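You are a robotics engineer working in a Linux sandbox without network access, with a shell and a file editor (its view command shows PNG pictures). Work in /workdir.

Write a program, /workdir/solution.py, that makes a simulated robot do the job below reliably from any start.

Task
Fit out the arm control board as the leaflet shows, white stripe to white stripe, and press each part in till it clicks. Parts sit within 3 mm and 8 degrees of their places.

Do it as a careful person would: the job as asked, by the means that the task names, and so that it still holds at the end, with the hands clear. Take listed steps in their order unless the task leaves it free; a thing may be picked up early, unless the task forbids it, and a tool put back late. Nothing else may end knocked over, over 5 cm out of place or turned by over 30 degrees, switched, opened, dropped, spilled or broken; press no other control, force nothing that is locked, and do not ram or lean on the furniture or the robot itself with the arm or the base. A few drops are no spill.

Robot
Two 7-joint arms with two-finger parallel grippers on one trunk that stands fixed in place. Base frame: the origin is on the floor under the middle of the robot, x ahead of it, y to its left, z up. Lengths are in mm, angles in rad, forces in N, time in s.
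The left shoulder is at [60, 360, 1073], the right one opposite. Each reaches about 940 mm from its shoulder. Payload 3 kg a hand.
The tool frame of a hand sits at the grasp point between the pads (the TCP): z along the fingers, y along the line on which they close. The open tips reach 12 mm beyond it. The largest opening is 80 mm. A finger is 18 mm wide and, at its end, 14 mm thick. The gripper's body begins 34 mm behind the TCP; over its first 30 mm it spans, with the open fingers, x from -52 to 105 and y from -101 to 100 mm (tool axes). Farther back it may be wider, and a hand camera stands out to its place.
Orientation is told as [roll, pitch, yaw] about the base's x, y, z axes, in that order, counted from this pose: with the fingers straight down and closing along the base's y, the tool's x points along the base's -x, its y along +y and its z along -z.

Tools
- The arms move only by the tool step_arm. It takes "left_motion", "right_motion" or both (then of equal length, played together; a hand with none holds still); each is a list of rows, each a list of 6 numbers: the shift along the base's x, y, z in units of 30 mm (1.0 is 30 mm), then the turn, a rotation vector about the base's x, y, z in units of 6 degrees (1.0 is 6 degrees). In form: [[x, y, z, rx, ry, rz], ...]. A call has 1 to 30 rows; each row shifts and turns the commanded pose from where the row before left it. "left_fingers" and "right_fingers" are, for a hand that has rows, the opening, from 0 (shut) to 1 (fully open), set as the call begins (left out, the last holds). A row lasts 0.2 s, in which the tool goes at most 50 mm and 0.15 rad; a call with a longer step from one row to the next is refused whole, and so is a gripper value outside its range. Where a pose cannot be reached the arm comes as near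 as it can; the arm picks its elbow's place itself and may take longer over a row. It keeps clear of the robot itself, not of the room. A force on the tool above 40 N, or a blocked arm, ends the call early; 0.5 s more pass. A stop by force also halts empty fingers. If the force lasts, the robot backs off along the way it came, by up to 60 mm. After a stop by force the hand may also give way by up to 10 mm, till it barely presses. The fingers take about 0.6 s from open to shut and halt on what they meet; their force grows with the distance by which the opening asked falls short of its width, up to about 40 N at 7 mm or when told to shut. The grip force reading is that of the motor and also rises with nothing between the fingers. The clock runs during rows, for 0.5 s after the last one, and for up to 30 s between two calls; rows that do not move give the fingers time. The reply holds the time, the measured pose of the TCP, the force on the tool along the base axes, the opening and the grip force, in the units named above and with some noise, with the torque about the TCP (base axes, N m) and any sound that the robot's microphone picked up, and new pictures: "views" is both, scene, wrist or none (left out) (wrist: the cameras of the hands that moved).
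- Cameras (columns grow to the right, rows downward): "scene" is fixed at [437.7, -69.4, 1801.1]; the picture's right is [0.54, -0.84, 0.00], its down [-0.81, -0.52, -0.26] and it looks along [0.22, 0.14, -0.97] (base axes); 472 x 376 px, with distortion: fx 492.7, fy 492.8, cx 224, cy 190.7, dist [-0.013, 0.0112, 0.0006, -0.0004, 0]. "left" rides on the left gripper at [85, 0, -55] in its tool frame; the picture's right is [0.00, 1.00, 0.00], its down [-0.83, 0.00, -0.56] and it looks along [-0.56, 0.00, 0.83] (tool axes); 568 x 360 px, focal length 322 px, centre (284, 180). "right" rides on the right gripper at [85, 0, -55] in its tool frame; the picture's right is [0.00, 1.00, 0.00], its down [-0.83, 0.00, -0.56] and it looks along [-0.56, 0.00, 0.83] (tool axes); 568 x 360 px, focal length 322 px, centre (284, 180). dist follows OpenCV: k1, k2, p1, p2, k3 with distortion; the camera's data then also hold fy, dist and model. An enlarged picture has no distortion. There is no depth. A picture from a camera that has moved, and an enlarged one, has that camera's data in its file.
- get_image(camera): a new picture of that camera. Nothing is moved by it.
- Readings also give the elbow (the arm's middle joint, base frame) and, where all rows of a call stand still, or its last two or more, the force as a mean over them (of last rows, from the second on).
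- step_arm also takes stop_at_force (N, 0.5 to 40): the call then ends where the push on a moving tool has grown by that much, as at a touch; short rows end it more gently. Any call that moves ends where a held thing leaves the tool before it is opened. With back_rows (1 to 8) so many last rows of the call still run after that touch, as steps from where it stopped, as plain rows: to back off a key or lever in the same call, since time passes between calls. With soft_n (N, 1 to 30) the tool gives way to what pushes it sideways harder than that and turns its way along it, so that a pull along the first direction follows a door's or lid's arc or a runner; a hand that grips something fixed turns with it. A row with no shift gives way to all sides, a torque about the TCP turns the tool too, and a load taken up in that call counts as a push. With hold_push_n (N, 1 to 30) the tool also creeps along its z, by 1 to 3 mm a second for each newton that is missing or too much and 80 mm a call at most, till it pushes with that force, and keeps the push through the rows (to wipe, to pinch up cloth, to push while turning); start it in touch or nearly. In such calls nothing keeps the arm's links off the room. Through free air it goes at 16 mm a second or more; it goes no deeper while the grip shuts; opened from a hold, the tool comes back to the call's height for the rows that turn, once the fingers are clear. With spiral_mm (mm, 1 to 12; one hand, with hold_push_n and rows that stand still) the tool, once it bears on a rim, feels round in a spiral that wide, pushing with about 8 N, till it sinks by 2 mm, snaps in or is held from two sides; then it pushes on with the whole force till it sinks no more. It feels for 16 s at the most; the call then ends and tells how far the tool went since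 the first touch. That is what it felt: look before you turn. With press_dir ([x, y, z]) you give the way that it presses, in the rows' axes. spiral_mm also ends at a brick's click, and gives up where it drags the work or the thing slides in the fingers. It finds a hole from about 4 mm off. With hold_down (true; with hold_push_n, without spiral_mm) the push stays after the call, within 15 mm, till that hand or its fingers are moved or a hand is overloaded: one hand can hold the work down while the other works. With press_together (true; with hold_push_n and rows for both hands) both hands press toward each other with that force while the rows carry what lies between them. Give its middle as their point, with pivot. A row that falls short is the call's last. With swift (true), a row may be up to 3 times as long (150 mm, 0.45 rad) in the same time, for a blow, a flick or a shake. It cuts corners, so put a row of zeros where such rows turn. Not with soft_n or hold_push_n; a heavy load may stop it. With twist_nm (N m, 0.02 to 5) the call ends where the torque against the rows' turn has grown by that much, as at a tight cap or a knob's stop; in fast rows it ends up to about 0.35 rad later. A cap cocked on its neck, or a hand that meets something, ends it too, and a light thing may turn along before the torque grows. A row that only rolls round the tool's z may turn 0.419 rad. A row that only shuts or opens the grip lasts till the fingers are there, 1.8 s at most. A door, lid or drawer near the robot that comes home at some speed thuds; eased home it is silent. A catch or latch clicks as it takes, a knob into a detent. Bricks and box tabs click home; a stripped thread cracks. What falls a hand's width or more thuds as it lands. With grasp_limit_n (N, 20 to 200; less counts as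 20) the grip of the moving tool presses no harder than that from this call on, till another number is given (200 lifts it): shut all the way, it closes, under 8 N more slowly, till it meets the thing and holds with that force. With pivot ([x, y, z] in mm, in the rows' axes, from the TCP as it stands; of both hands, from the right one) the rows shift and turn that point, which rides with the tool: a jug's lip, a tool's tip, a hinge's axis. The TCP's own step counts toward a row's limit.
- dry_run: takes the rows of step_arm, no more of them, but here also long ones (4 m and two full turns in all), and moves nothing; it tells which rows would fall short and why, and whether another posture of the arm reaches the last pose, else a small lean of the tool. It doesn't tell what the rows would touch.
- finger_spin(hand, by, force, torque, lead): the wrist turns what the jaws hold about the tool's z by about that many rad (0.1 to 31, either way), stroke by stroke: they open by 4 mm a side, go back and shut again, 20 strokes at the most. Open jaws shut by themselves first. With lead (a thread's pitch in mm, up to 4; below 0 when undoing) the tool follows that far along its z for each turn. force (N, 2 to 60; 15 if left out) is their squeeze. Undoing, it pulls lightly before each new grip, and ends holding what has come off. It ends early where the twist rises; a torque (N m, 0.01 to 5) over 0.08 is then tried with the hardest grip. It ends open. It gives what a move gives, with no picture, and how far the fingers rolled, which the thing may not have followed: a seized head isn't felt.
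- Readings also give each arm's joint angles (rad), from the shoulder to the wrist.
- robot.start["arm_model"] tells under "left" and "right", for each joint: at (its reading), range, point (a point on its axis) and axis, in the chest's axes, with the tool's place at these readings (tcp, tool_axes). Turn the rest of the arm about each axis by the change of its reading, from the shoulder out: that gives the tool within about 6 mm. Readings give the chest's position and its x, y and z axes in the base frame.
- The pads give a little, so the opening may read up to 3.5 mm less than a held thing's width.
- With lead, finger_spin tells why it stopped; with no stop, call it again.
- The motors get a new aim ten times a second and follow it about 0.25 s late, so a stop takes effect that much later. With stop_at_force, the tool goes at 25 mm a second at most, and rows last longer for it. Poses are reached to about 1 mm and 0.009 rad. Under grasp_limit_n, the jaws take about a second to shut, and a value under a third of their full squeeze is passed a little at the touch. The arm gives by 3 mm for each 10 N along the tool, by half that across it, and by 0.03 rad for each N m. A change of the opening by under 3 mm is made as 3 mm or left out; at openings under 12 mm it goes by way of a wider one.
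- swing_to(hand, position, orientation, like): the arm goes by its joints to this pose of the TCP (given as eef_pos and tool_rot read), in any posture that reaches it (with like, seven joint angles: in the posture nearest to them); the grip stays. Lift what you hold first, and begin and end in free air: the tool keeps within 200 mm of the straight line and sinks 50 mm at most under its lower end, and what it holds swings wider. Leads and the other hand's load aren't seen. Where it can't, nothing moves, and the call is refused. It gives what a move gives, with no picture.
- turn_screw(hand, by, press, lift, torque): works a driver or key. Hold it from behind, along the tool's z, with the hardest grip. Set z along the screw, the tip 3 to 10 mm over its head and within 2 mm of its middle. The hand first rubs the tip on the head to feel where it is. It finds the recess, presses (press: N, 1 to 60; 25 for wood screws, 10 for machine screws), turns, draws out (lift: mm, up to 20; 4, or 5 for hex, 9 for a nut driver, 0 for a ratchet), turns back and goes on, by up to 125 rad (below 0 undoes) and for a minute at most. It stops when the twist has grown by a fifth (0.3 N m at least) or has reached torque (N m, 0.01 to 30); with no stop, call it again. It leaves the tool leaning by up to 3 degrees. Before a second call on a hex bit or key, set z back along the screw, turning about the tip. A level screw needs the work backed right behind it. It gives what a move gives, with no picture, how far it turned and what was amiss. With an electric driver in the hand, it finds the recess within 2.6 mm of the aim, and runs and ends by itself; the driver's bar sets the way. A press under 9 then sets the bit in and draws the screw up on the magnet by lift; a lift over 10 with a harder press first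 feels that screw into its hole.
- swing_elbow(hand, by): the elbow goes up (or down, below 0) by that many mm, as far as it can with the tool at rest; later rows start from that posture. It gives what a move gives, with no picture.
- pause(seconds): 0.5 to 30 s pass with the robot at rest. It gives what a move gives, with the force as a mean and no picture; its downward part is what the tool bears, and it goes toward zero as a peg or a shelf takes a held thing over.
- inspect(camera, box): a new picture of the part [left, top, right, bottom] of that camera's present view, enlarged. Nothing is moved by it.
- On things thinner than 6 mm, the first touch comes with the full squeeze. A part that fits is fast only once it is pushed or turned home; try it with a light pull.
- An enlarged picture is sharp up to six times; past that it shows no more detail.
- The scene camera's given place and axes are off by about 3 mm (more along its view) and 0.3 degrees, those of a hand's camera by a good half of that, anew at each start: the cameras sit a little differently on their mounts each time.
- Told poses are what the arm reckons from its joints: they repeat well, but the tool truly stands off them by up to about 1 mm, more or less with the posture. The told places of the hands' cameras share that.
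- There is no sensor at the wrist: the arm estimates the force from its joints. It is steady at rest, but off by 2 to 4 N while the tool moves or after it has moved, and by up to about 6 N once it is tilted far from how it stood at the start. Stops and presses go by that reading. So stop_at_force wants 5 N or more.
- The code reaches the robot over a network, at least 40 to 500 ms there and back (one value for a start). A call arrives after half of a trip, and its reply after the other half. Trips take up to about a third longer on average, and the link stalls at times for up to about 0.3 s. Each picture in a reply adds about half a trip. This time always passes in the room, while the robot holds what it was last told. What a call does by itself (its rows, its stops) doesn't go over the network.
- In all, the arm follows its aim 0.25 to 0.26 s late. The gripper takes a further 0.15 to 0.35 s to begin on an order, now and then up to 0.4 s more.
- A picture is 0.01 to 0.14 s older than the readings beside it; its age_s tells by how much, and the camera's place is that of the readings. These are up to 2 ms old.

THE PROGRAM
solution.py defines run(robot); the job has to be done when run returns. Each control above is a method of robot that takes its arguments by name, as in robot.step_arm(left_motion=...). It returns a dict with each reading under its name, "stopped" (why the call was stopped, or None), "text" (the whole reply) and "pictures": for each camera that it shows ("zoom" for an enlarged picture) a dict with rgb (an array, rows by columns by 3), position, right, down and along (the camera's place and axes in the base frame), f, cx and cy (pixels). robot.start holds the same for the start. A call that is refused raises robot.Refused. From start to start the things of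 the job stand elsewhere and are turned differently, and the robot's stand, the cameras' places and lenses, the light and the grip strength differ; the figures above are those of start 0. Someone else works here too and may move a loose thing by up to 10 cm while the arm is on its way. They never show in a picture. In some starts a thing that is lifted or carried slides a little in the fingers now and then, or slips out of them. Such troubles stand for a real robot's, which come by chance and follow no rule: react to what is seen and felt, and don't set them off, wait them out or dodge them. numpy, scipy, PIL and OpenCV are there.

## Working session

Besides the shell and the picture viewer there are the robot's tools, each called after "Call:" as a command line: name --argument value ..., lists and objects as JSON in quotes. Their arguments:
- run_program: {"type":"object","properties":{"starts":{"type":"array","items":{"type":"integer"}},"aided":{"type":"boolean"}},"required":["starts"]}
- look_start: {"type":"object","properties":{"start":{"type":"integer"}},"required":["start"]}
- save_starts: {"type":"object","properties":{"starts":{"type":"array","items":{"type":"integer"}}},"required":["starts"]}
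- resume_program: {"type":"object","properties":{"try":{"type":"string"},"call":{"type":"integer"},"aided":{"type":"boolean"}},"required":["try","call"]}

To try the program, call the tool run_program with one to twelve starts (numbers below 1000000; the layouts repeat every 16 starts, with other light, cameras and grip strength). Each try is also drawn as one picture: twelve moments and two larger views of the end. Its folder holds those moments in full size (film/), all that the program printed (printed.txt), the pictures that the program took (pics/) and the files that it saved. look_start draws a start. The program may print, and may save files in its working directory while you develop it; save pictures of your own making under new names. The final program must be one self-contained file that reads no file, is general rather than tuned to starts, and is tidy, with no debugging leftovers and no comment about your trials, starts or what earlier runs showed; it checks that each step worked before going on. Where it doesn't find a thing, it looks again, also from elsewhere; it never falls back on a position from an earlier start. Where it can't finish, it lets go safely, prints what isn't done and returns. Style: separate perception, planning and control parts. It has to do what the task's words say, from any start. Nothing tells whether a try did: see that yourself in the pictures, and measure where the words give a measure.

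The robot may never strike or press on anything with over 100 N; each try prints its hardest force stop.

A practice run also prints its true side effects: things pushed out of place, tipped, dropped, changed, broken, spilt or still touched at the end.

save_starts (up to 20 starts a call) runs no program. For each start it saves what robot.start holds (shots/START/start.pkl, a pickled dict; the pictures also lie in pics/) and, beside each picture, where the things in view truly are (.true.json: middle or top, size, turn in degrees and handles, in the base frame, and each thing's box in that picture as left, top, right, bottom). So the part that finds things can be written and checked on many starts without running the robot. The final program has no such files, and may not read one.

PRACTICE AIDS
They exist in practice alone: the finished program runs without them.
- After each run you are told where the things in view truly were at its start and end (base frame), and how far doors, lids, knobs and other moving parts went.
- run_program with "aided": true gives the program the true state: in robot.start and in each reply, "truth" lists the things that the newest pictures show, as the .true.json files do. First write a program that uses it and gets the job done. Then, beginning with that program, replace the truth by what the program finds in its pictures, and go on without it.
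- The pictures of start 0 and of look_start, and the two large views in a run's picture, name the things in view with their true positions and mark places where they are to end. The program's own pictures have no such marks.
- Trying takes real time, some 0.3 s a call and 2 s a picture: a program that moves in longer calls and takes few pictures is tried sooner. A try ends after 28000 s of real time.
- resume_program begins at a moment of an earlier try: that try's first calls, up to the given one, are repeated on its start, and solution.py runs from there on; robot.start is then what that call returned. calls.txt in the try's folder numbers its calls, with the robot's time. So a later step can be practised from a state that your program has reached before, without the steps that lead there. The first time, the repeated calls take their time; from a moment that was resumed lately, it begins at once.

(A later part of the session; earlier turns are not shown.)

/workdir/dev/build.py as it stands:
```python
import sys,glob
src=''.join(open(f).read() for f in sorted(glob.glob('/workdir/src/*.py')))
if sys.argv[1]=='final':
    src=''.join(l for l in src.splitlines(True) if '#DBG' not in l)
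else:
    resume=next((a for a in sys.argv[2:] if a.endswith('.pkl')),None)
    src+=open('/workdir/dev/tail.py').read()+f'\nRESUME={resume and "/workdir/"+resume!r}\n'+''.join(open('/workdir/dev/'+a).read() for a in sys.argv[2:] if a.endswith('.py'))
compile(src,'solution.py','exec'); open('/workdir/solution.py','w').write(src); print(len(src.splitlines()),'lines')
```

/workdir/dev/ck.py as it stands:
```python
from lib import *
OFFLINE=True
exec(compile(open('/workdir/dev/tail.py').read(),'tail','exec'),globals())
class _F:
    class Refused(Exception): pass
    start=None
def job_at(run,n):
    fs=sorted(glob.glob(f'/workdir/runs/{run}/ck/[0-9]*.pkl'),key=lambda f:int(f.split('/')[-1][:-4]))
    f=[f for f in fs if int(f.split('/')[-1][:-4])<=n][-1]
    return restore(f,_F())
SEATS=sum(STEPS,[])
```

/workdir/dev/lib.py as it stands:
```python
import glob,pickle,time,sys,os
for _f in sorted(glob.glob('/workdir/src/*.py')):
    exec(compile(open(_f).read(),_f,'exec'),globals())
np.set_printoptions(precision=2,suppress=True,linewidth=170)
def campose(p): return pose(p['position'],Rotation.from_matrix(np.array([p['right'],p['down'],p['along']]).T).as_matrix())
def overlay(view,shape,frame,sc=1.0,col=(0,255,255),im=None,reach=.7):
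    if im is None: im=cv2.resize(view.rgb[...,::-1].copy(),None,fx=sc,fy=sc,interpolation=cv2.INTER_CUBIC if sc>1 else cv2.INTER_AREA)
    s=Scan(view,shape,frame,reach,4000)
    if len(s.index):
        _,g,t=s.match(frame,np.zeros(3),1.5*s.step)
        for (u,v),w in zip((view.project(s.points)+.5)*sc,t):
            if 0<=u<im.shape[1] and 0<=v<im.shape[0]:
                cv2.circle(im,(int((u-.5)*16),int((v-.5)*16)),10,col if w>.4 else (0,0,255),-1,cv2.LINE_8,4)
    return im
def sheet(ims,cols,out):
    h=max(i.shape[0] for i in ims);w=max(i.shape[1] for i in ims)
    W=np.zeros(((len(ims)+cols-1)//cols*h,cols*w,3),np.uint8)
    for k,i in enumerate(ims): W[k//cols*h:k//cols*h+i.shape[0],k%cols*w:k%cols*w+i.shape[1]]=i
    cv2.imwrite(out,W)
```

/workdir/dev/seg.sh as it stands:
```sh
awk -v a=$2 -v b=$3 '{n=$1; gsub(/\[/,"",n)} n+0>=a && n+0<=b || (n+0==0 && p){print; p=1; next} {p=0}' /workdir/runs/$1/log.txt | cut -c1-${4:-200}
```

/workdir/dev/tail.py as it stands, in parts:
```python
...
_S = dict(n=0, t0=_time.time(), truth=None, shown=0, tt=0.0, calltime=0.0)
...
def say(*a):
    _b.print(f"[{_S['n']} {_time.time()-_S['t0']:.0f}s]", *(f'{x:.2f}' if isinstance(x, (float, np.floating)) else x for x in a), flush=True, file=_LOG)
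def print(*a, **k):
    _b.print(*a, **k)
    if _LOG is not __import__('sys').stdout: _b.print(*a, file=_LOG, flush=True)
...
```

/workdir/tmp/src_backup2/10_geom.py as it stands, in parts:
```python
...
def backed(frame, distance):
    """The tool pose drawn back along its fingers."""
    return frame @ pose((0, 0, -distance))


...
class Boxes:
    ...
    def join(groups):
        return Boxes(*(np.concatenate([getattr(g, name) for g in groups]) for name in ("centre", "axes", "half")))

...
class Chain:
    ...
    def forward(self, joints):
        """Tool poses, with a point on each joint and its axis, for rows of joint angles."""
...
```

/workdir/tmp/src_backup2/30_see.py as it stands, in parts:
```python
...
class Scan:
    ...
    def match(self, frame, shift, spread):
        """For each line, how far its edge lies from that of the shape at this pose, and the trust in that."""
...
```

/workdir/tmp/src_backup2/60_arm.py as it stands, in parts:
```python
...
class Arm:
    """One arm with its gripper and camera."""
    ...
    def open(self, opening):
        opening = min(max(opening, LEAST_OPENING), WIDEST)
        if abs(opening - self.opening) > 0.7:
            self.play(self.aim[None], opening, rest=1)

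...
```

```bash
cd /workdir; cat > dev/a1.py <<'E'
from ck import *
import re
np.set_printoptions(precision=0,suppress=True,linewidth=200)
job=job_at('020_start25',316); A={a.side:a for a in job.arms}
seen=set()
for f in sorted(glob.glob('/workdir/runs/020*/log.txt')):
    prev=''
    for l in open(f):
        if ' short ' in l and ('>>' not in prev or 'blocked' in prev):
            m=re.search(r'short (\w+) (\S+) (\S+) \[(.*?)\] \[(.*?)\]',l); a=A[m[1]]; j=np.array(m[4].split(),float); t=np.array(m[5].split(),float)
            key=(f,tuple((t/8).round()))
            if key in seen: prev=l; continue
            seen.add(key)
            T,p,_=a.chain.forward(j[None]); off=t-T[0,:3,3]
            s=a.sign*np.array([a.sign,1,a.sign])
            print(f.split('/')[-2][4:],l.split()[0],a.side[0],'tcp',t*s,'elbow',p[0,3]*s,'wrist',(p[0,5]+off)*s,'j7',(p[0,6]+off)*s,'fl',(backed(T[0],205)[:3,3]+off)*s,' '.join(m[4].split()))
        prev=l
E
cd dev; OPENBLAS_NUM_THREADS=1 python a1.py
```

```text
[0 0s] restored /workdir/runs/020_start25/ck/308.pkl
start25 [77 l tcp [ 344. -244.  864.] elbow [ 171.  142. 1289.] wrist [ 243. -164. 1048.] j7 [ 279. -242.  940.] fl [ 211. -240. 1019.] 1. 0.6 0.3 1.8 -1.2 0.9 -1.2
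start25 [84 l tcp [ 307. -264.  834.] elbow [ 215.  116. 1224.] wrist [ 177. -189. 1002.] j7 [ 226. -259.  893.] fl [ 141. -254.  954.] 0.8 0.9 0.8 1.7 -1.7 1.4 -1.5
start25 [86 l tcp [ 311. -243.  838.] elbow [ -33.   74. 1201.] wrist [ 150. -188.  985.] j7 [ 228. -255.  892.] fl [ 141. -268.  950.] 2.1 1. -0.9 1.9 -0.5 0.6 -1.8
start25 [94 l tcp [ 360. -300.  860.] elbow [ 245.  135. 1220.] wrist [ 251. -233. 1046.] j7 [ 296. -307.  937.] fl [ 230. -314. 1018.] 0.7 0.9 0.7 1.5 -1.4 1.2 -1.2
start25 [98 l tcp [ 323. -262.  834.] elbow [ 222.  117. 1220.] wrist [ 165. -221.  990.] j7 [ 235. -273.  882.] fl [ 144. -284.  932.] 0.8 0.9 0.7 1.7 -1.7 1.5 -1.4
start25 [104 l tcp [ 326. -186.  833.] elbow [ 222.  117. 1220.] wrist [ 159. -196.  983.] j7 [ 239. -217.  872.] fl [ 148. -249.  913.] 0.8 0.9 0.7 1.8 -1.6 1.7 -0.5
start25 [109 l tcp [ 335. -196.  840.] elbow [ 231.  108. 1191.] wrist [ 177. -240.  994.] j7 [ 258. -244.  882.] fl [ 177. -295.  925.] 0.8 1. 0.7 1.6 -1.5 1.8 -0.9
start25 [114 l tcp [ 325. -232.  836.] elbow [ 215.  116. 1224.] wrist [ 175. -203. 1001.] j7 [ 242. -249.  889.] fl [ 154. -267.  944.] 0.8 0.9 0.8 1.7 -1.6 1.6 0.1
start25 [115 l tcp [ 326. -232.  836.] elbow [ 215.  116. 1224.] wrist [ 176. -203. 1001.] j7 [ 242. -249.  889.] fl [ 155. -267.  944.] 0.8 0.9 0.8 1.7 -1.6 1.6 0.1
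start25 [369 l tcp [437. 193. 930.] elbow [ 154.  313. 1382.] wrist [ 334.  110. 1112.] j7 [398. 123. 990.] fl [ 357.   49. 1052.] -0.2 0.1 0.9 2.5 -1.1 1.2 -0.1
start25 [380 l tcp [513.  -4. 846.] elbow [ 291.  253. 1278.] wrist [335.  -1. 983.] j7 [422. -28. 879.] fl [326. -54. 913.] 0.2 0.7 0.8 2.2 -2. 1.5 -0.2
start25 [383 l tcp [486. -13. 887.] elbow [ 269.  257. 1301.] wrist [ 304.  -22. 1018.] j7 [396. -44. 917.] fl [301. -76. 948.] 0.2 0.6 0.8 2.2 -1.9 1.5 -0.2
start25 [709 r tcp [400. 377. 948.] elbow [  80.  297. 1393.] wrist [ 368.  246. 1128.] j7 [ 411.  296. 1006.] fl [ 423.  212. 1068.] -0.5 -0.2 0.9 2.7 -0.7 1.2 -0.3
start25 [714 r tcp [384. 238. 904.] elbow [  96.  260. 1382.] wrist [ 212.  163. 1028.] j7 [297. 192. 923.] fl [207. 143. 942.] -1.3 -0.1 2.3 2.9 -1.6 1.3 0.7
start25 [727 r tcp [401. 381. 949.] elbow [  78.  317. 1396.] wrist [ 365.  249. 1128.] j7 [ 411.  301. 1008.] fl [ 422.  216. 1070.] -0.3 -0.2 0.6 2.7 -0.8 1.2 -0.3
start25 [733 r tcp [418.  89. 972.] elbow [  98.  286. 1389.] wrist [ 217.   70. 1071.] j7 [322.  61. 982.] fl [222.  32. 992.] 0.1 0. 1. 2.7 -1.7 1.4 -0.1
start26 [329 l tcp [408. 371. 952.] elbow [  73.  341. 1399.] wrist [ 331.  249. 1125.] j7 [ 394.  289. 1008.] fl [ 380.  203. 1067.] 0.2 -0.2 0.2 2.7 -1. 1.2 -0.2
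start26 [345 l tcp [391. 195. 898.] elbow [ 111.  295. 1389.] wrist [ 239.  128. 1050.] j7 [315. 141. 935.] fl [234.  86. 973.] 0.4 0. 0.5 2.8 -1.5 1.2 -0.
start26 [348 l tcp [368. 179. 938.] elbow [  76.  306. 1395.] wrist [ 217.  112. 1091.] j7 [295. 122. 977.] fl [ 219.   64. 1017.] 0.5 -0.1 0.5 2.8 -1.3 1.2 -0.1
start26 [542 r tcp [ 400. -144.  844.] elbow [ 238.  174. 1274.] wrist [242. -66. 983.] j7 [ 308. -126.  877.] fl [ 211. -107.  912.] 0.6 0.7 0.7 2.2 -2.1 1.4 -0.3
start26 [545 r tcp [ 372. -141.  864.] elbow [ 220.  186. 1298.] wrist [204. -72. 996.] j7 [ 277. -130.  894.] fl [ 178. -118.  925.] 0.6 0.6 0.7 2.2 -2. 1.4 -0.3
start28 [317 l tcp [436. 282. 936.] elbow [  97.  307. 1393.] wrist [ 334.  180. 1109.] j7 [400. 205. 989.] fl [ 362.  125. 1046.] -0.2 -0.1 0.8 2.7 -1.1 1.1 -0.2
start28 [330 l tcp [434. 160. 902.] elbow [ 201.  314. 1364.] wrist [ 282.  103. 1058.] j7 [357. 109. 942.] fl [277.  55. 984.] -0.2 0.3 1.1 2.6 -1.6 1.4 -0.2
start28 [333 l tcp [411. 144. 935.] elbow [ 135.  297. 1384.] wrist [ 254.   92. 1088.] j7 [335.  93. 975.] fl [ 255.   39. 1017.] -0.2 0.1 1.2 2.6 -1.4 1.3 -0.2
start28 [373 l tcp [435. 193. 920.] elbow [ 148.  304. 1382.] wrist [ 306.  100. 1079.] j7 [378. 123. 963.] fl [ 318.   49. 1008.] -0.1 0.1 0.9 2.6 -1.3 1.3 -0.1
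start28 [375 l tcp [439. 214. 924.] elbow [ 154.  313. 1382.] wrist [ 335.  123. 1101.] j7 [396. 142. 978.] fl [ 351.   66. 1035.] -0.2 0.1 0.9 2.6 -1.2 1.2 -0.1
start28 [469 l tcp [436. 159. 927.] elbow [ 173.  302. 1374.] wrist [ 335.   81. 1112.] j7 [391.  92. 986.] fl [ 344.   22. 1048.] -0.1 0.2 1. 2.5 -1.1 1.3 -0.1
start28 [485 l tcp [513. -26. 844.] elbow [ 285.  235. 1274.] wrist [326. -25. 968.] j7 [420. -51. 870.] fl [322. -78. 898.] 0.3 0.7 0.7 2.1 -2. 1.5 -0.2
start28 [488 l tcp [486. -34. 887.] elbow [ 258.  237. 1301.] wrist [ 303.  -25. 1018.] j7 [393. -56. 917.] fl [295. -78. 948.] 0.3 0.6 0.8 2.2 -1.9 1.5 -0.2
start28 [789 l tcp [429. 285. 939.] elbow [ 158.  323. 1382.] wrist [ 369.  136. 1097.] j7 [418. 195. 981.] fl [ 406.  100. 1025.] -0.3 0.1 0.9 2.5 -1. 1.5 -0.2
start29 [605 l tcp [557.  70. 847.] elbow [ 224.  248. 1332.] wrist [ 435.  101. 1033.] j7 [486.  51. 914.] fl [410.  31. 984.] 0.6 0.4 0. 2.2 -1.7 0.6 1.2
start29 [608 l tcp [541.  65. 862.] elbow [ 352.  500. 1113.] wrist [ 402.  102. 1035.] j7 [473.  43. 932.] fl [ 401.   19. 1004.] -0.7 1.4 1.4 2.4 -2.3 1.7 0.7
start31 [369 l tcp [474. 204. 924.] elbow [ 177.  337. 1377.] wrist [ 357.  119. 1097.] j7 [425. 134. 977.] fl [ 374.   61. 1033.] -0.5 0.2 1.2 2.5 -1.3 1.3 -0.1
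start31 [383 l tcp [563.  43. 843.] elbow [ 327.  301. 1252.] wrist [392.  25. 989.] j7 [477.   9. 880.] fl [386. -28. 918.] 0. 0.8 0.8 2.2 -2.1 1.5 -0.2
start31 [384 l tcp [476. 147. 909.] elbow [ 229.  319. 1350.] wrist [ 331.   78. 1067.] j7 [409.  87. 953.] fl [339.  24. 998.] -0.2 0.4 1.1 2.4 -1.5 1.5 -0.3
start31 [386 l tcp [456. 127. 945.] elbow [ 199.  323. 1366.] wrist [ 311.   50. 1099.] j7 [393.  63. 988.] fl [ 326.   -5. 1032.] -0.3 0.3 1.2 2.4 -1.4 1.5 -0.3
start31 [422 l tcp [476. 134. 914.] elbow [ 202.  295. 1360.] wrist [ 335.   64. 1075.] j7 [411.  73. 960.] fl [ 342.    9. 1007.] -0. 0.3 0.9 2.4 -1.4 1.4 -0.1
start31 [432 l tcp [536.  -7. 882.] elbow [ 275.  262. 1298.] wrist [ 363.  -23. 1024.] j7 [449. -41. 917.] fl [357. -77. 954.] 0.2 0.6 0.7 2.2 -1.9 1.4 -0.3
start34 [375 l tcp [437. 278. 934.] elbow [  97.  307. 1393.] wrist [ 335.  176. 1106.] j7 [401. 202. 987.] fl [ 363.  121. 1043.] -0.2 -0.1 0.8 2.7 -1.1 1.1 -0.2
start34 [388 l tcp [437. 158. 901.] elbow [ 201.  314. 1364.] wrist [ 285.  101. 1057.] j7 [361. 107. 941.] fl [281.  54. 983.] -0.2 0.3 1.1 2.6 -1.6 1.4 -0.1
start34 [391 l tcp [415. 141. 929.] elbow [ 142.  302. 1384.] wrist [ 264.   72. 1081.] j7 [344.  82. 969.] fl [ 270.   21. 1010.] -0.2 0.1 1.1 2.6 -1.4 1.3 -0.2
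start34 [567 l tcp [404. 327. 945.] elbow [  41.  292. 1392.] wrist [ 334.  202. 1118.] j7 [ 394.  245. 1001.] fl [ 384.  158. 1060.] -0.3 -0.3 0.8 2.8 -0.8 1.1 -0.3
start34 [568 l tcp [353. 212. 932.] elbow [ -21.  278. 1379.] wrist [ 204.  141. 1086.] j7 [291. 148. 978.] fl [ 226.   81. 1026.] -0.1 -0.4 1.1 2.8 -0.9 1. -0.3
start34 [569 l tcp [356. 221. 935.] elbow [ -15.  283. 1381.] wrist [ 226.  147. 1102.] j7 [303. 155. 988.] fl [ 247.   85. 1043.] -0.1 -0.4 1. 2.9 -0.9 0.9 -0.3
start34 [575 l tcp [406. 336. 948.] elbow [  44.  299. 1394.] wrist [ 328.  217. 1122.] j7 [ 396.  258. 1008.] fl [ 386.  175. 1072.] -0.3 -0.3 0.7 2.7 -0.8 1.1 -0.3
start36 [392 l tcp [474. 153. 920.] elbow [ 208.  310. 1360.] wrist [ 356.   63. 1089.] j7 [423.  83. 970.] fl [ 370.    8. 1022.] -0.1 0.3 0.9 2.4 -1.3 1.4 -0.1
start36 [403 l tcp [564.   2. 845.] elbow [ 296.  258. 1274.] wrist [386.  -1. 983.] j7 [474. -26. 879.] fl [380. -56. 915.] 0.2 0.7 0.7 2.1 -2. 1.4 -0.2
start36 [406 l tcp [536.  -6. 883.] elbow [ 275.  262. 1298.] wrist [ 363.  -22. 1025.] j7 [449. -40. 918.] fl [357. -76. 955.] 0.2 0.6 0.7 2.2 -1.9 1.4 -0.3
start39 [484 l tcp [470. 246. 932.] elbow [ 159.  320. 1382.] wrist [ 363.  152. 1106.] j7 [431. 172. 987.] fl [ 389.   95. 1044.] -0.2 0.1 0.8 2.5 -1.2 1.2 -0.2
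start39 [495 l tcp [561.  65. 845.] elbow [ 305.  282. 1274.] wrist [395.  56. 996.] j7 [473.  38. 883.] fl [380.  10. 923.] 0.1 0.7 0.7 2.3 -2.1 1.4 -0.2
start39 [498 l tcp [534.  56. 883.] elbow [ 262.  301. 1323.] wrist [ 349.   39. 1010.] j7 [444.  22. 911.] fl [349. -13. 939.] 0. 0.5 0.8 2.3 -2. 1.4 -0.2
start40 [416 l tcp [399. 195. 932.] elbow [ 117.  301. 1389.] wrist [ 298.  105. 1111.] j7 [360. 123. 989.] fl [ 319.   47. 1049.] -0.2 -0. 1. 2.6 -1. 1.2 -0.2
start40 [427 l tcp [388.  70. 902.] elbow [ 216.  275. 1347.] wrist [ 230.    4. 1047.] j7 [310.  18. 935.] fl [227. -37. 970.] 0.1 0.4 1. 2.5 -1.5 1.6 -0.1
start40 [430 l tcp [365.  55. 942.] elbow [ 173.  271. 1366.] wrist [ 207.    1. 1093.] j7 [286.   6. 979.] fl [ 203.  -45. 1018.] 0.1 0.3 1.2 2.5 -1.3 1.6 -0.2
start40 [467 l tcp [395. 113. 920.] elbow [ 196.  300. 1364.] wrist [ 285.   38. 1101.] j7 [342.  49. 975.] fl [ 285.  -17. 1033.] -0.1 0.3 1.1 2.5 -1.2 1.4 -0.1
start40 [486 l tcp [406. 253. 952.] elbow [ 118.  465. 1377.] wrist [ 261.  221. 1121.] j7 [ 336.  205. 1006.] fl [ 263.  155. 1062.] -1.6 0.5 2.3 2.9 -1.6 1.3 0.6
start40 [523 l tcp [395.  79. 919.] elbow [ 196.  291. 1362.] wrist [ 274.   -9. 1087.] j7 [340.  10. 967.] fl [ 283.  -62. 1017.] 0. 0.3 1. 2.4 -1.2 1.5 -0.1
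start40 [625 l tcp [362. 269. 935.] elbow [ 117.  301. 1389.] wrist [ 306.  121. 1094.] j7 [350. 179. 977.] fl [ 337.   84. 1021.] -0.2 0. 1. 2.6 -0.8 1.5 -0.2
start40 [627 l tcp [362. 267. 934.] elbow [ 117.  301. 1389.] wrist [ 306.  119. 1094.] j7 [350. 177. 976.] fl [ 337.   83. 1020.] -0.2 0. 1. 2.6 -0.8 1.5 -0.2
```

View /workdir/runs/020_start25/film.png

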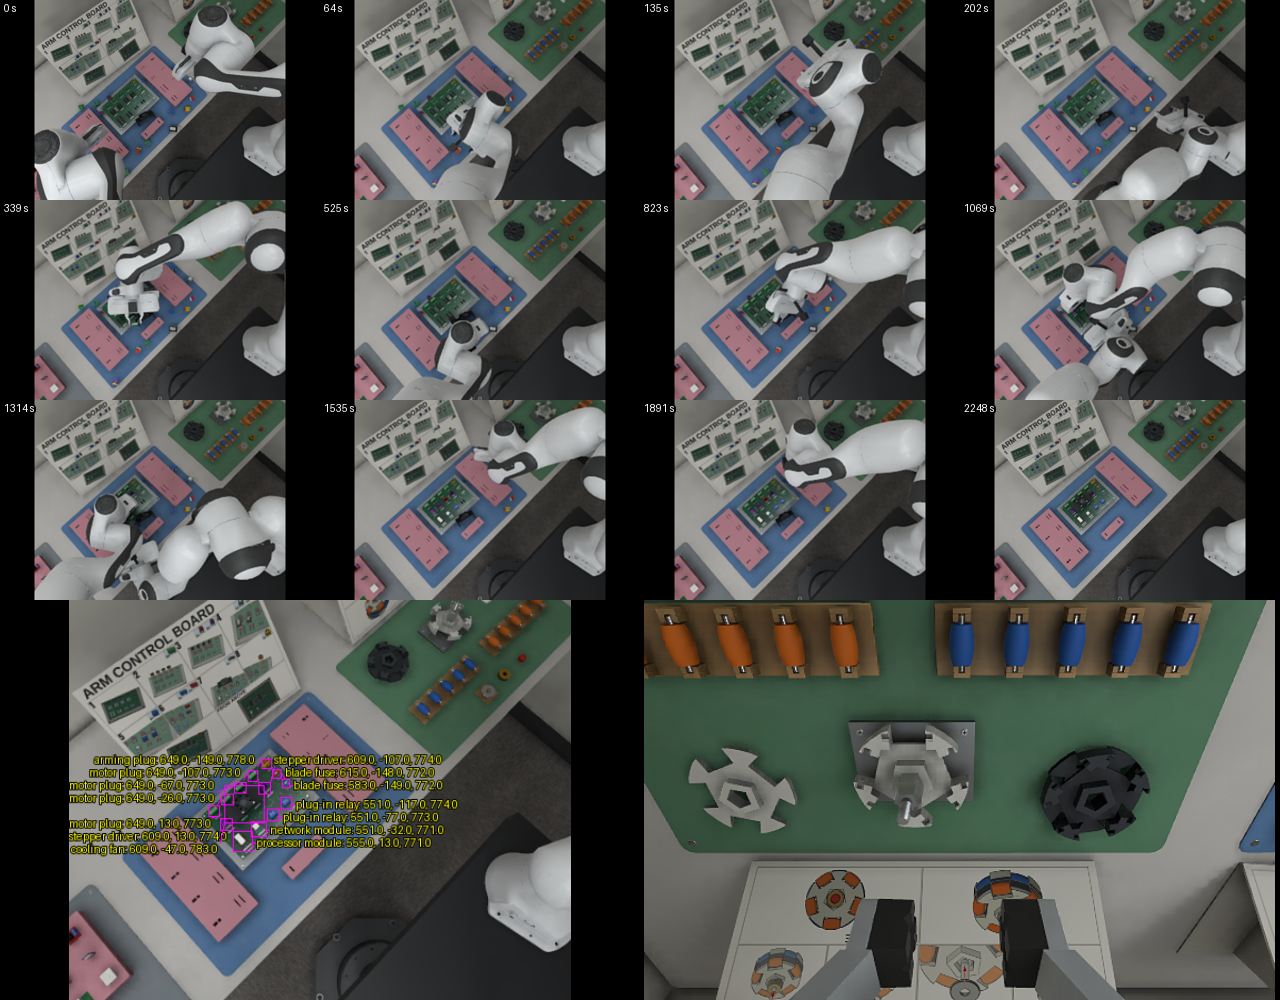

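```bash
cd /workdir; ls runs/020_start26/ck | grep -v v | sort -n | tr '\n' ' '; dev/seg.sh 020_start26 320 352 160; cat > dev/x2.py <<'E'
_cmd = Arm.command
def _clean(t): return [l for l in t.split('\n') if not _re.match(r'(left|right)_|chest|truth|time_s', l)]
def _command(self, control, **o):
    k = self.side + '_motion'
    if k in o and len(o[k]) > 8 and 'stop_at_force' not in o:
        d = self.robot.dry_run(**{k: o[k]}); say('DRY', self.side, len(o[k]), {a: b for a, b in d.items() if a not in ('pictures', 'truth')} if _S['n'] < 3 else d['text'])
    _cmd(self, control, **o)
    say('TEXT', self.reading['stopped'], _clean(self.reading['text']))
    if _S['n'] > 34: raise SystemExit
Arm.command = _command
E
```

```text
102.pkl 111.pkl 122.pkl 128.pkl 152.pkl 164.pkl 178.pkl 185.pkl 208.pkl 221.pkl 234.pkl 241.pkl 262.pkl 272.pkl 286.pkl 306.pkl 315.pkl 326.pkl 357.pkl 367.pkl 378.pkl 403.pkl 412.pkl 426.pkl 451.pkl 462.pkl 470.pkl 482.pkl 494.pkl 520.pkl 530.pkl 553.pkl 561.pkl 582.pkl 594.pkl 608.pkl 631.pkl 641.pkl 652.pkl 676.pkl 688.pkl 702.pkl 723.pkl 735.pkl 743.pkl 755.pkl 769.pkl 775.pkl 781.pkl 787.pkl 816.pkl 826.pkl 850.pkl 861.pkl 869.pkl 878.pkl 889.pkl [320 541s] examine 2 purple ste [517.4  20.7 874.8] sc 2635 sup 0.68 like 0.74 riv 0.00 moved [-0.9 -0.3 -0.3] 0deg | true stepper  [ 0.4 -1.3  0.8] tilt 68/68
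[320 541s] takes 335 [1.1] [58.5] planned 1.07 58.52
[324 547s] take left 0.56 closed 11.70 width 13.00 [ 2.2 -0.3  2.4] [-0.3  1.1  1.2]
[326 549s] INSERT right purple stepper driver at (14, 78) on the board
[329 559s] short left 259.23 69.40 [ 0.2 -0.2  0.2  2.7 -1.   1.2 -0.2] [407.8 371.  952.1]
[332 564s] examine 2 purple ste [559.5 163.  810.8] sc 2406 sup 0.66 like 0.77 riv 0.00 moved [-0.2 -0.3  0. ] 0deg | true stepper  [ 0.5 -0.   0.8] tilt 0/0
[332 564s] hover off [-0.4  0.3 27. ] 0.29
[340 574s] examine 2 purple ste [560.6 162.3 783.8] sc 2025 sup 0.66 like 0.80 riv 0.00 moved [ 0. -0.  0.] 1deg | true stepper  [ 0.6 -0.7  0.8] tilt 1/0
[340 574s] hover off [ 0.6 -0.3 -0. ] 0.61
[345 579s] short left 533.33 136.40 [ 0.4  0.   0.5  2.8 -1.5  1.2 -0. ] [391.2 194.7 898.1]
[346 581s] short left 533.51 136.54 [ 0.4  0.   0.5  2.8 -1.5  1.2 -0. ] [391.3 194.5 898. ]
[348 583s] short left 122.40 0.13 [ 0.5 -0.1  0.5  2.8 -1.3  1.2 -0.1] [368.2 178.6 937.6]
[349 584s] swing left [ 0.5 -0.1  0.5  2.8 -1.3  1.2 -0.1] [368.3 178.6 937.6]
[350 586s] swung [-0.7  0.1  0.1  2.1 -0.   0.9 -0.6] [ 520.4  700.  1010.2]
[351 588s]    push [-0.1  0.6  1.4] [-0.1 -0.3  4.8] 11.7
[352 589s]    push [0.2 0.6 1.3] [-2.2 -2.9 13.1] 11.7
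```

```bash
cd /workdir; python dev/build.py dev x2.py runs/020_start26/ck/326.pkl
```

```text
2475 lines
```

Call:
resume_program --try "020_start26" --call 326

```text
start 26: the program ran to its end; ended at 674 s after 35 calls; force stops 0; side effects: arm driver is still touched; picture: runs/021_start26/film.png
truly, at the start (base frame, mm): stepper driver middle [623.0, 364.0, 750.0], turned -154.0 degrees; motor plug middle [360.0, 236.0, 747.0], turned 130.0 degrees; stepper driver middle [445.0, 131.0, 753.0], turned -168.0 degrees; motor plug middle [451.0, 385.0, 747.0], turned 154.0 degrees; stepper driver middle [658.0, 160.0, 750.0], turned 33.0 degrees; stepper driver middle [314.0, 278.0, 750.0], turned -141.0 degrees; motor plug middle [568.0, 382.0, 747.0], turned 50.0 degrees; arming plug middle [521.0, -41.0, 754.0], turned 140.0 degrees; blade fuse middle [417.0, -22.0, 744.0], turned 176.0 degrees; blade fuse middle [662.0, 36.0, 744.0], turned 159.0 degrees; plug-in relay middle [425.0, 24.0, 750.0], turned -51.0 degrees; plug-in relay middle [650.0, 90.0, 750.0], turned 81.0 degrees; network module middle [322.0, 61.0, 750.0], turned 14.0 degrees; cooling fan middle [377.0, 148.0, 763.0], turned 11.0 degrees; ball caster middle [488.0, 548.0, 760.0], turned -90.0 degrees; radio board middle [546.0, 550.0, 779.0], turned -90.0 degrees
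truly, at the end (base frame, mm): stepper driver middle [623.0, 364.0, 750.0], turned -154.0 degrees; motor plug middle [599.0, 83.0, 773.0], turned -90.0 degrees; stepper driver middle [445.0, 131.0, 753.0], turned -168.0 degrees; motor plug middle [599.0, 123.0, 773.0], turned -90.0 degrees; stepper driver middle [658.0, 160.0, 750.0], turned 33.0 degrees; stepper driver middle [559.0, 163.0, 774.0], turned -90.0 degrees; motor plug middle [599.0, 163.0, 773.0], turned -90.0 degrees; arming plug middle [521.0, -41.0, 754.0], turned 140.0 degrees; blade fuse middle [662.0, 36.0, 744.0], turned 159.0 degrees; plug-in relay middle [650.0, 90.0, 750.0], turned 81.0 degrees; processor module middle [324.0, -102.0, 750.0], turned -49.0 degrees; network module middle [322.0, 61.0, 750.0], turned 14.0 degrees; cooling fan middle [377.0, 148.0, 763.0], turned 11.0 degrees; range finder middle [542.0, 630.0, 774.0], turned -90.0 degrees; line sensor middle [486.0, 628.0, 769.0], turned -90.0 degrees; controller board middle [607.0, 635.0, 767.0], turned -90.0 degrees
```

```bash
cd /workdir; cut -c1-900 runs/021_start26/log.txt
```

```text
[0 0s] restored /workdir/runs/020_start26/ck/326.pkl
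[0 2s] INSERT right purple stepper driver at (14, 78) on the board
[1 4s] DRY left 17 {'stopped': None, 'text': 'every row is in reach', 'every row is in reach': ''}
[2 6s] TEXT None ["left joints allow a turn about the tool's z of: [2.967, -2.793]"]
[3 6s] DRY right 27 every row is in reach
[4 10s] TEXT None ["right joints allow a turn about the tool's z of: [4.712, -1.745]"]
[5 11s] DRY left 29 left hand would fall short: row 16, 17, 18, 21, 22, 23, 24, 25, 27, 28 (row 16: the arm would meet the other arm; short by 13.0 mm and 0.07 rad; another posture of the arm reaches the last pose)
[6 13s] TEXT None ['left hand out of reach, approached as far as the arm can: row 16 (row 16: the arm would meet the other arm; short by 13.0 mm and 0.07 rad)', "left joints allow a turn about the tool's z of: [3.316, -2.269]"]
[6 13s] short left 259.45 69.17 [ 0.2 -0.2  0.2  2.7 -1.   1.2 -0.2] [408.  371.2 952.3]
[7 14s] DRY left 17 every row is in reach
[8 17s] TEXT None ["left joints allow a turn about the tool's z of: [3.665, -1.92]"]
[10 19s] examine 2 purple ste [559.6 162.6 810.7] sc 2418 sup 0.66 like 0.77 riv 0.00 moved [-0.1 -0.3 -0.2] 0deg 
[10 19s] hover off [-0.2 -0.1 26.9] 0.40
[11 20s] TEXT None ["right joints allow a turn about the tool's z of: [4.712, -1.745]"]
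[12 22s] TEXT None ["right joints allow a turn about the tool's z of: [0.698, -1.745]"]
[13 22s] TEXT None ["right joints allow a turn about the tool's z of: [0.524, -1.745]"]
[14 23s] TEXT None ["right joints allow a turn about the tool's z of: [0.524, -1.745]"]
[15 24s] TEXT None ["right joints allow a turn about the tool's z of: [0.524, -1.745]"]
[16 24s] TEXT None ["right joints allow a turn about the tool's z of: [0.524, -1.745]"]
[18 26s] examine 2 purple ste [558.  163.  782.8] sc 2209 sup 0.68 like 0.78 riv 0.00 moved [-1.4 -0.1 -0.9] 0deg 
[18 26s] hover off [-1.7  0.5 -1. ] 0.51
[19 27s] TEXT None ["right joints allow a turn about the tool's z of: [0.698, -1.745]"]
[20 28s] TEXT None ["right joints allow a turn about the tool's z of: [0.698, -1.745]"]
[22 30s] examine 2 purple ste [561.2 162.4 784.9] sc 2138 sup 0.66 like 0.79 riv 0.00 moved [ 1.3 -0.   0.9] 1deg 
[22 30s] hover off [ 1.1 -0.3  1.1] 0.58
[23 31s] TEXT None ["right joints allow a turn about the tool's z of: [0.524, -1.745]"]
[24 32s] DRY left 29 left hand would fall short: row 6, 7, 8, 9, 10, 11, 12, 13, 14, 15, 16, 17, 18, 19, 20, 21, 22, 23, 24, 25 (row 6: the arm would meet the other arm; short by 20.0 mm and 0.105 rad; another posture of the arm reaches the last pose)
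[25 34s] TEXT None ['left hand out of reach, approached as far as the arm can: row 6 (row 6: the arm would meet the other arm; short by 20.0 mm and 0.105 rad)', "left joints allow a turn about the tool's z of: [0.698, 0.0]"]
[25 34s] short left 534.14 136.38 [ 0.4  0.   0.5  2.8 -1.5  1.2 -0. ] [391.3 193.8 898.2]
[26 34s] DRY left 24 left hand would fall short: row 1, 2, 3, 4, 5, 6, 7, 8, 9, 10, 11, 12, 13, 14, 15, 16, 17, 18, 19, 20, 21, 22 (row 1: the arm would meet the other arm; short by 36.0 mm and 0.0 rad; another posture of the arm reaches the last pose)
[27 35s] TEXT None ['left hand out of reach, approached as far as the arm can: row 1 (row 1: the arm would meet the other arm; short by 36.0 mm and 0.0 rad)', "left joints allow a turn about the tool's z of: [0.698, 0.0]"]
[27 35s] short left 534.33 136.38 [ 0.4  0.   0.5  2.8 -1.5  1.2 -0. ] [391.3 193.6 898.2]
[28 36s] TEXT None ["left joints allow a turn about the tool's z of: [3.491, -2.094]"]
[29 37s] TEXT None ['left hand out of reach, approached as far as the arm can: row 4 (row 4: the arm would meet the other arm; short by 9.0 mm and 0.0 rad)', "left joints allow a turn about the tool's z of: [2.443, 0.0]"]
[29 37s] short left 125.30 0.00 [ 0.5 -0.1  0.5  2.8 -1.3  1.2 -0.1] [367.5 178.6 934.7]
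[30 38s] TEXT None ["left joints allow a turn about the tool's z of: [2.443, 0.0]"]
[30 38s] swing left [ 0.5 -0.1  0.5  2.8 -1.3  1.2 -0.1] [367.6 178.5 934.7]
[31 40s] TEXT None []
[31 40s] swung [-0.6  0.1  0.   2.1  0.   0.9 -0.6] [ 520.1  700.4 1009.9]
[32 40s] DRY right 9 every row is in reach
[33 42s] TEXT None ["right joints allow a turn about the tool's z of: [4.712, -1.745]"]
[33 42s]    push [0.1 0.  1. ] [-1.8  1.7  2.4] 11.7
[34 43s] TEXT None ["right joints allow a turn about the tool's z of: [4.712, -1.745]"]
[34 43s]    push [0.1 0.3 0.8] [-4.7 -1.8 11.2] 11.7
[35 44s]   >> None | heard: snap
[35 44s] TEXT None ["right joints allow a turn about the tool's z of: [4.712, -1.745]", 'heard: snap']
[35 44s] END calltime 37.78 cpu 6.39 MB 202
```

```bash
cd /workdir; wc -l src/*; ls dev; ls runs | tail -30
```

```text
    19 src/00_head.py
   183 src/10_geom.py
    88 src/20_solid.py
   195 src/25_kit.py
    46 src/27_hand.py
   249 src/30_see.py
   295 src/35_recognise.py
    37 src/37_find.py
    57 src/40_bench.py
   112 src/50_route.py
   264 src/55_grasp.py
   176 src/57_plan.py
   189 src/60_arm.py
   140 src/65_scout.py
   205 src/70_handle.py
   106 src/80_job.py
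  2361 total
a1.py
all7.sh
bad.py
base.py
brief.py
build.py
ck.py
data.py
dsheet.py
e1.py
ed.py
fake.py
lib.py
mont.py
pick.py
pmodels.py
probe2.py
probe3.py
probe_base.py
pushes.py
seg.sh
show.py
t1.py
t10.py
t11.py
t12.py
t2.py
t3.py
t4.py
t5.py
t6.py
t7.py
t8.py
t9.py
tail.py
x1.py
x2.py
016_start0
017_start0
017_start3
018_start17
018_start18
018_start20
018_start21
018_start22
018_start23
018_start24
018_start30
019_start20
020_start25
020_start26
020_start27
020_start28
020_start29
020_start31
020_start34
020_start36
020_start39
020_start40
021_start26
```

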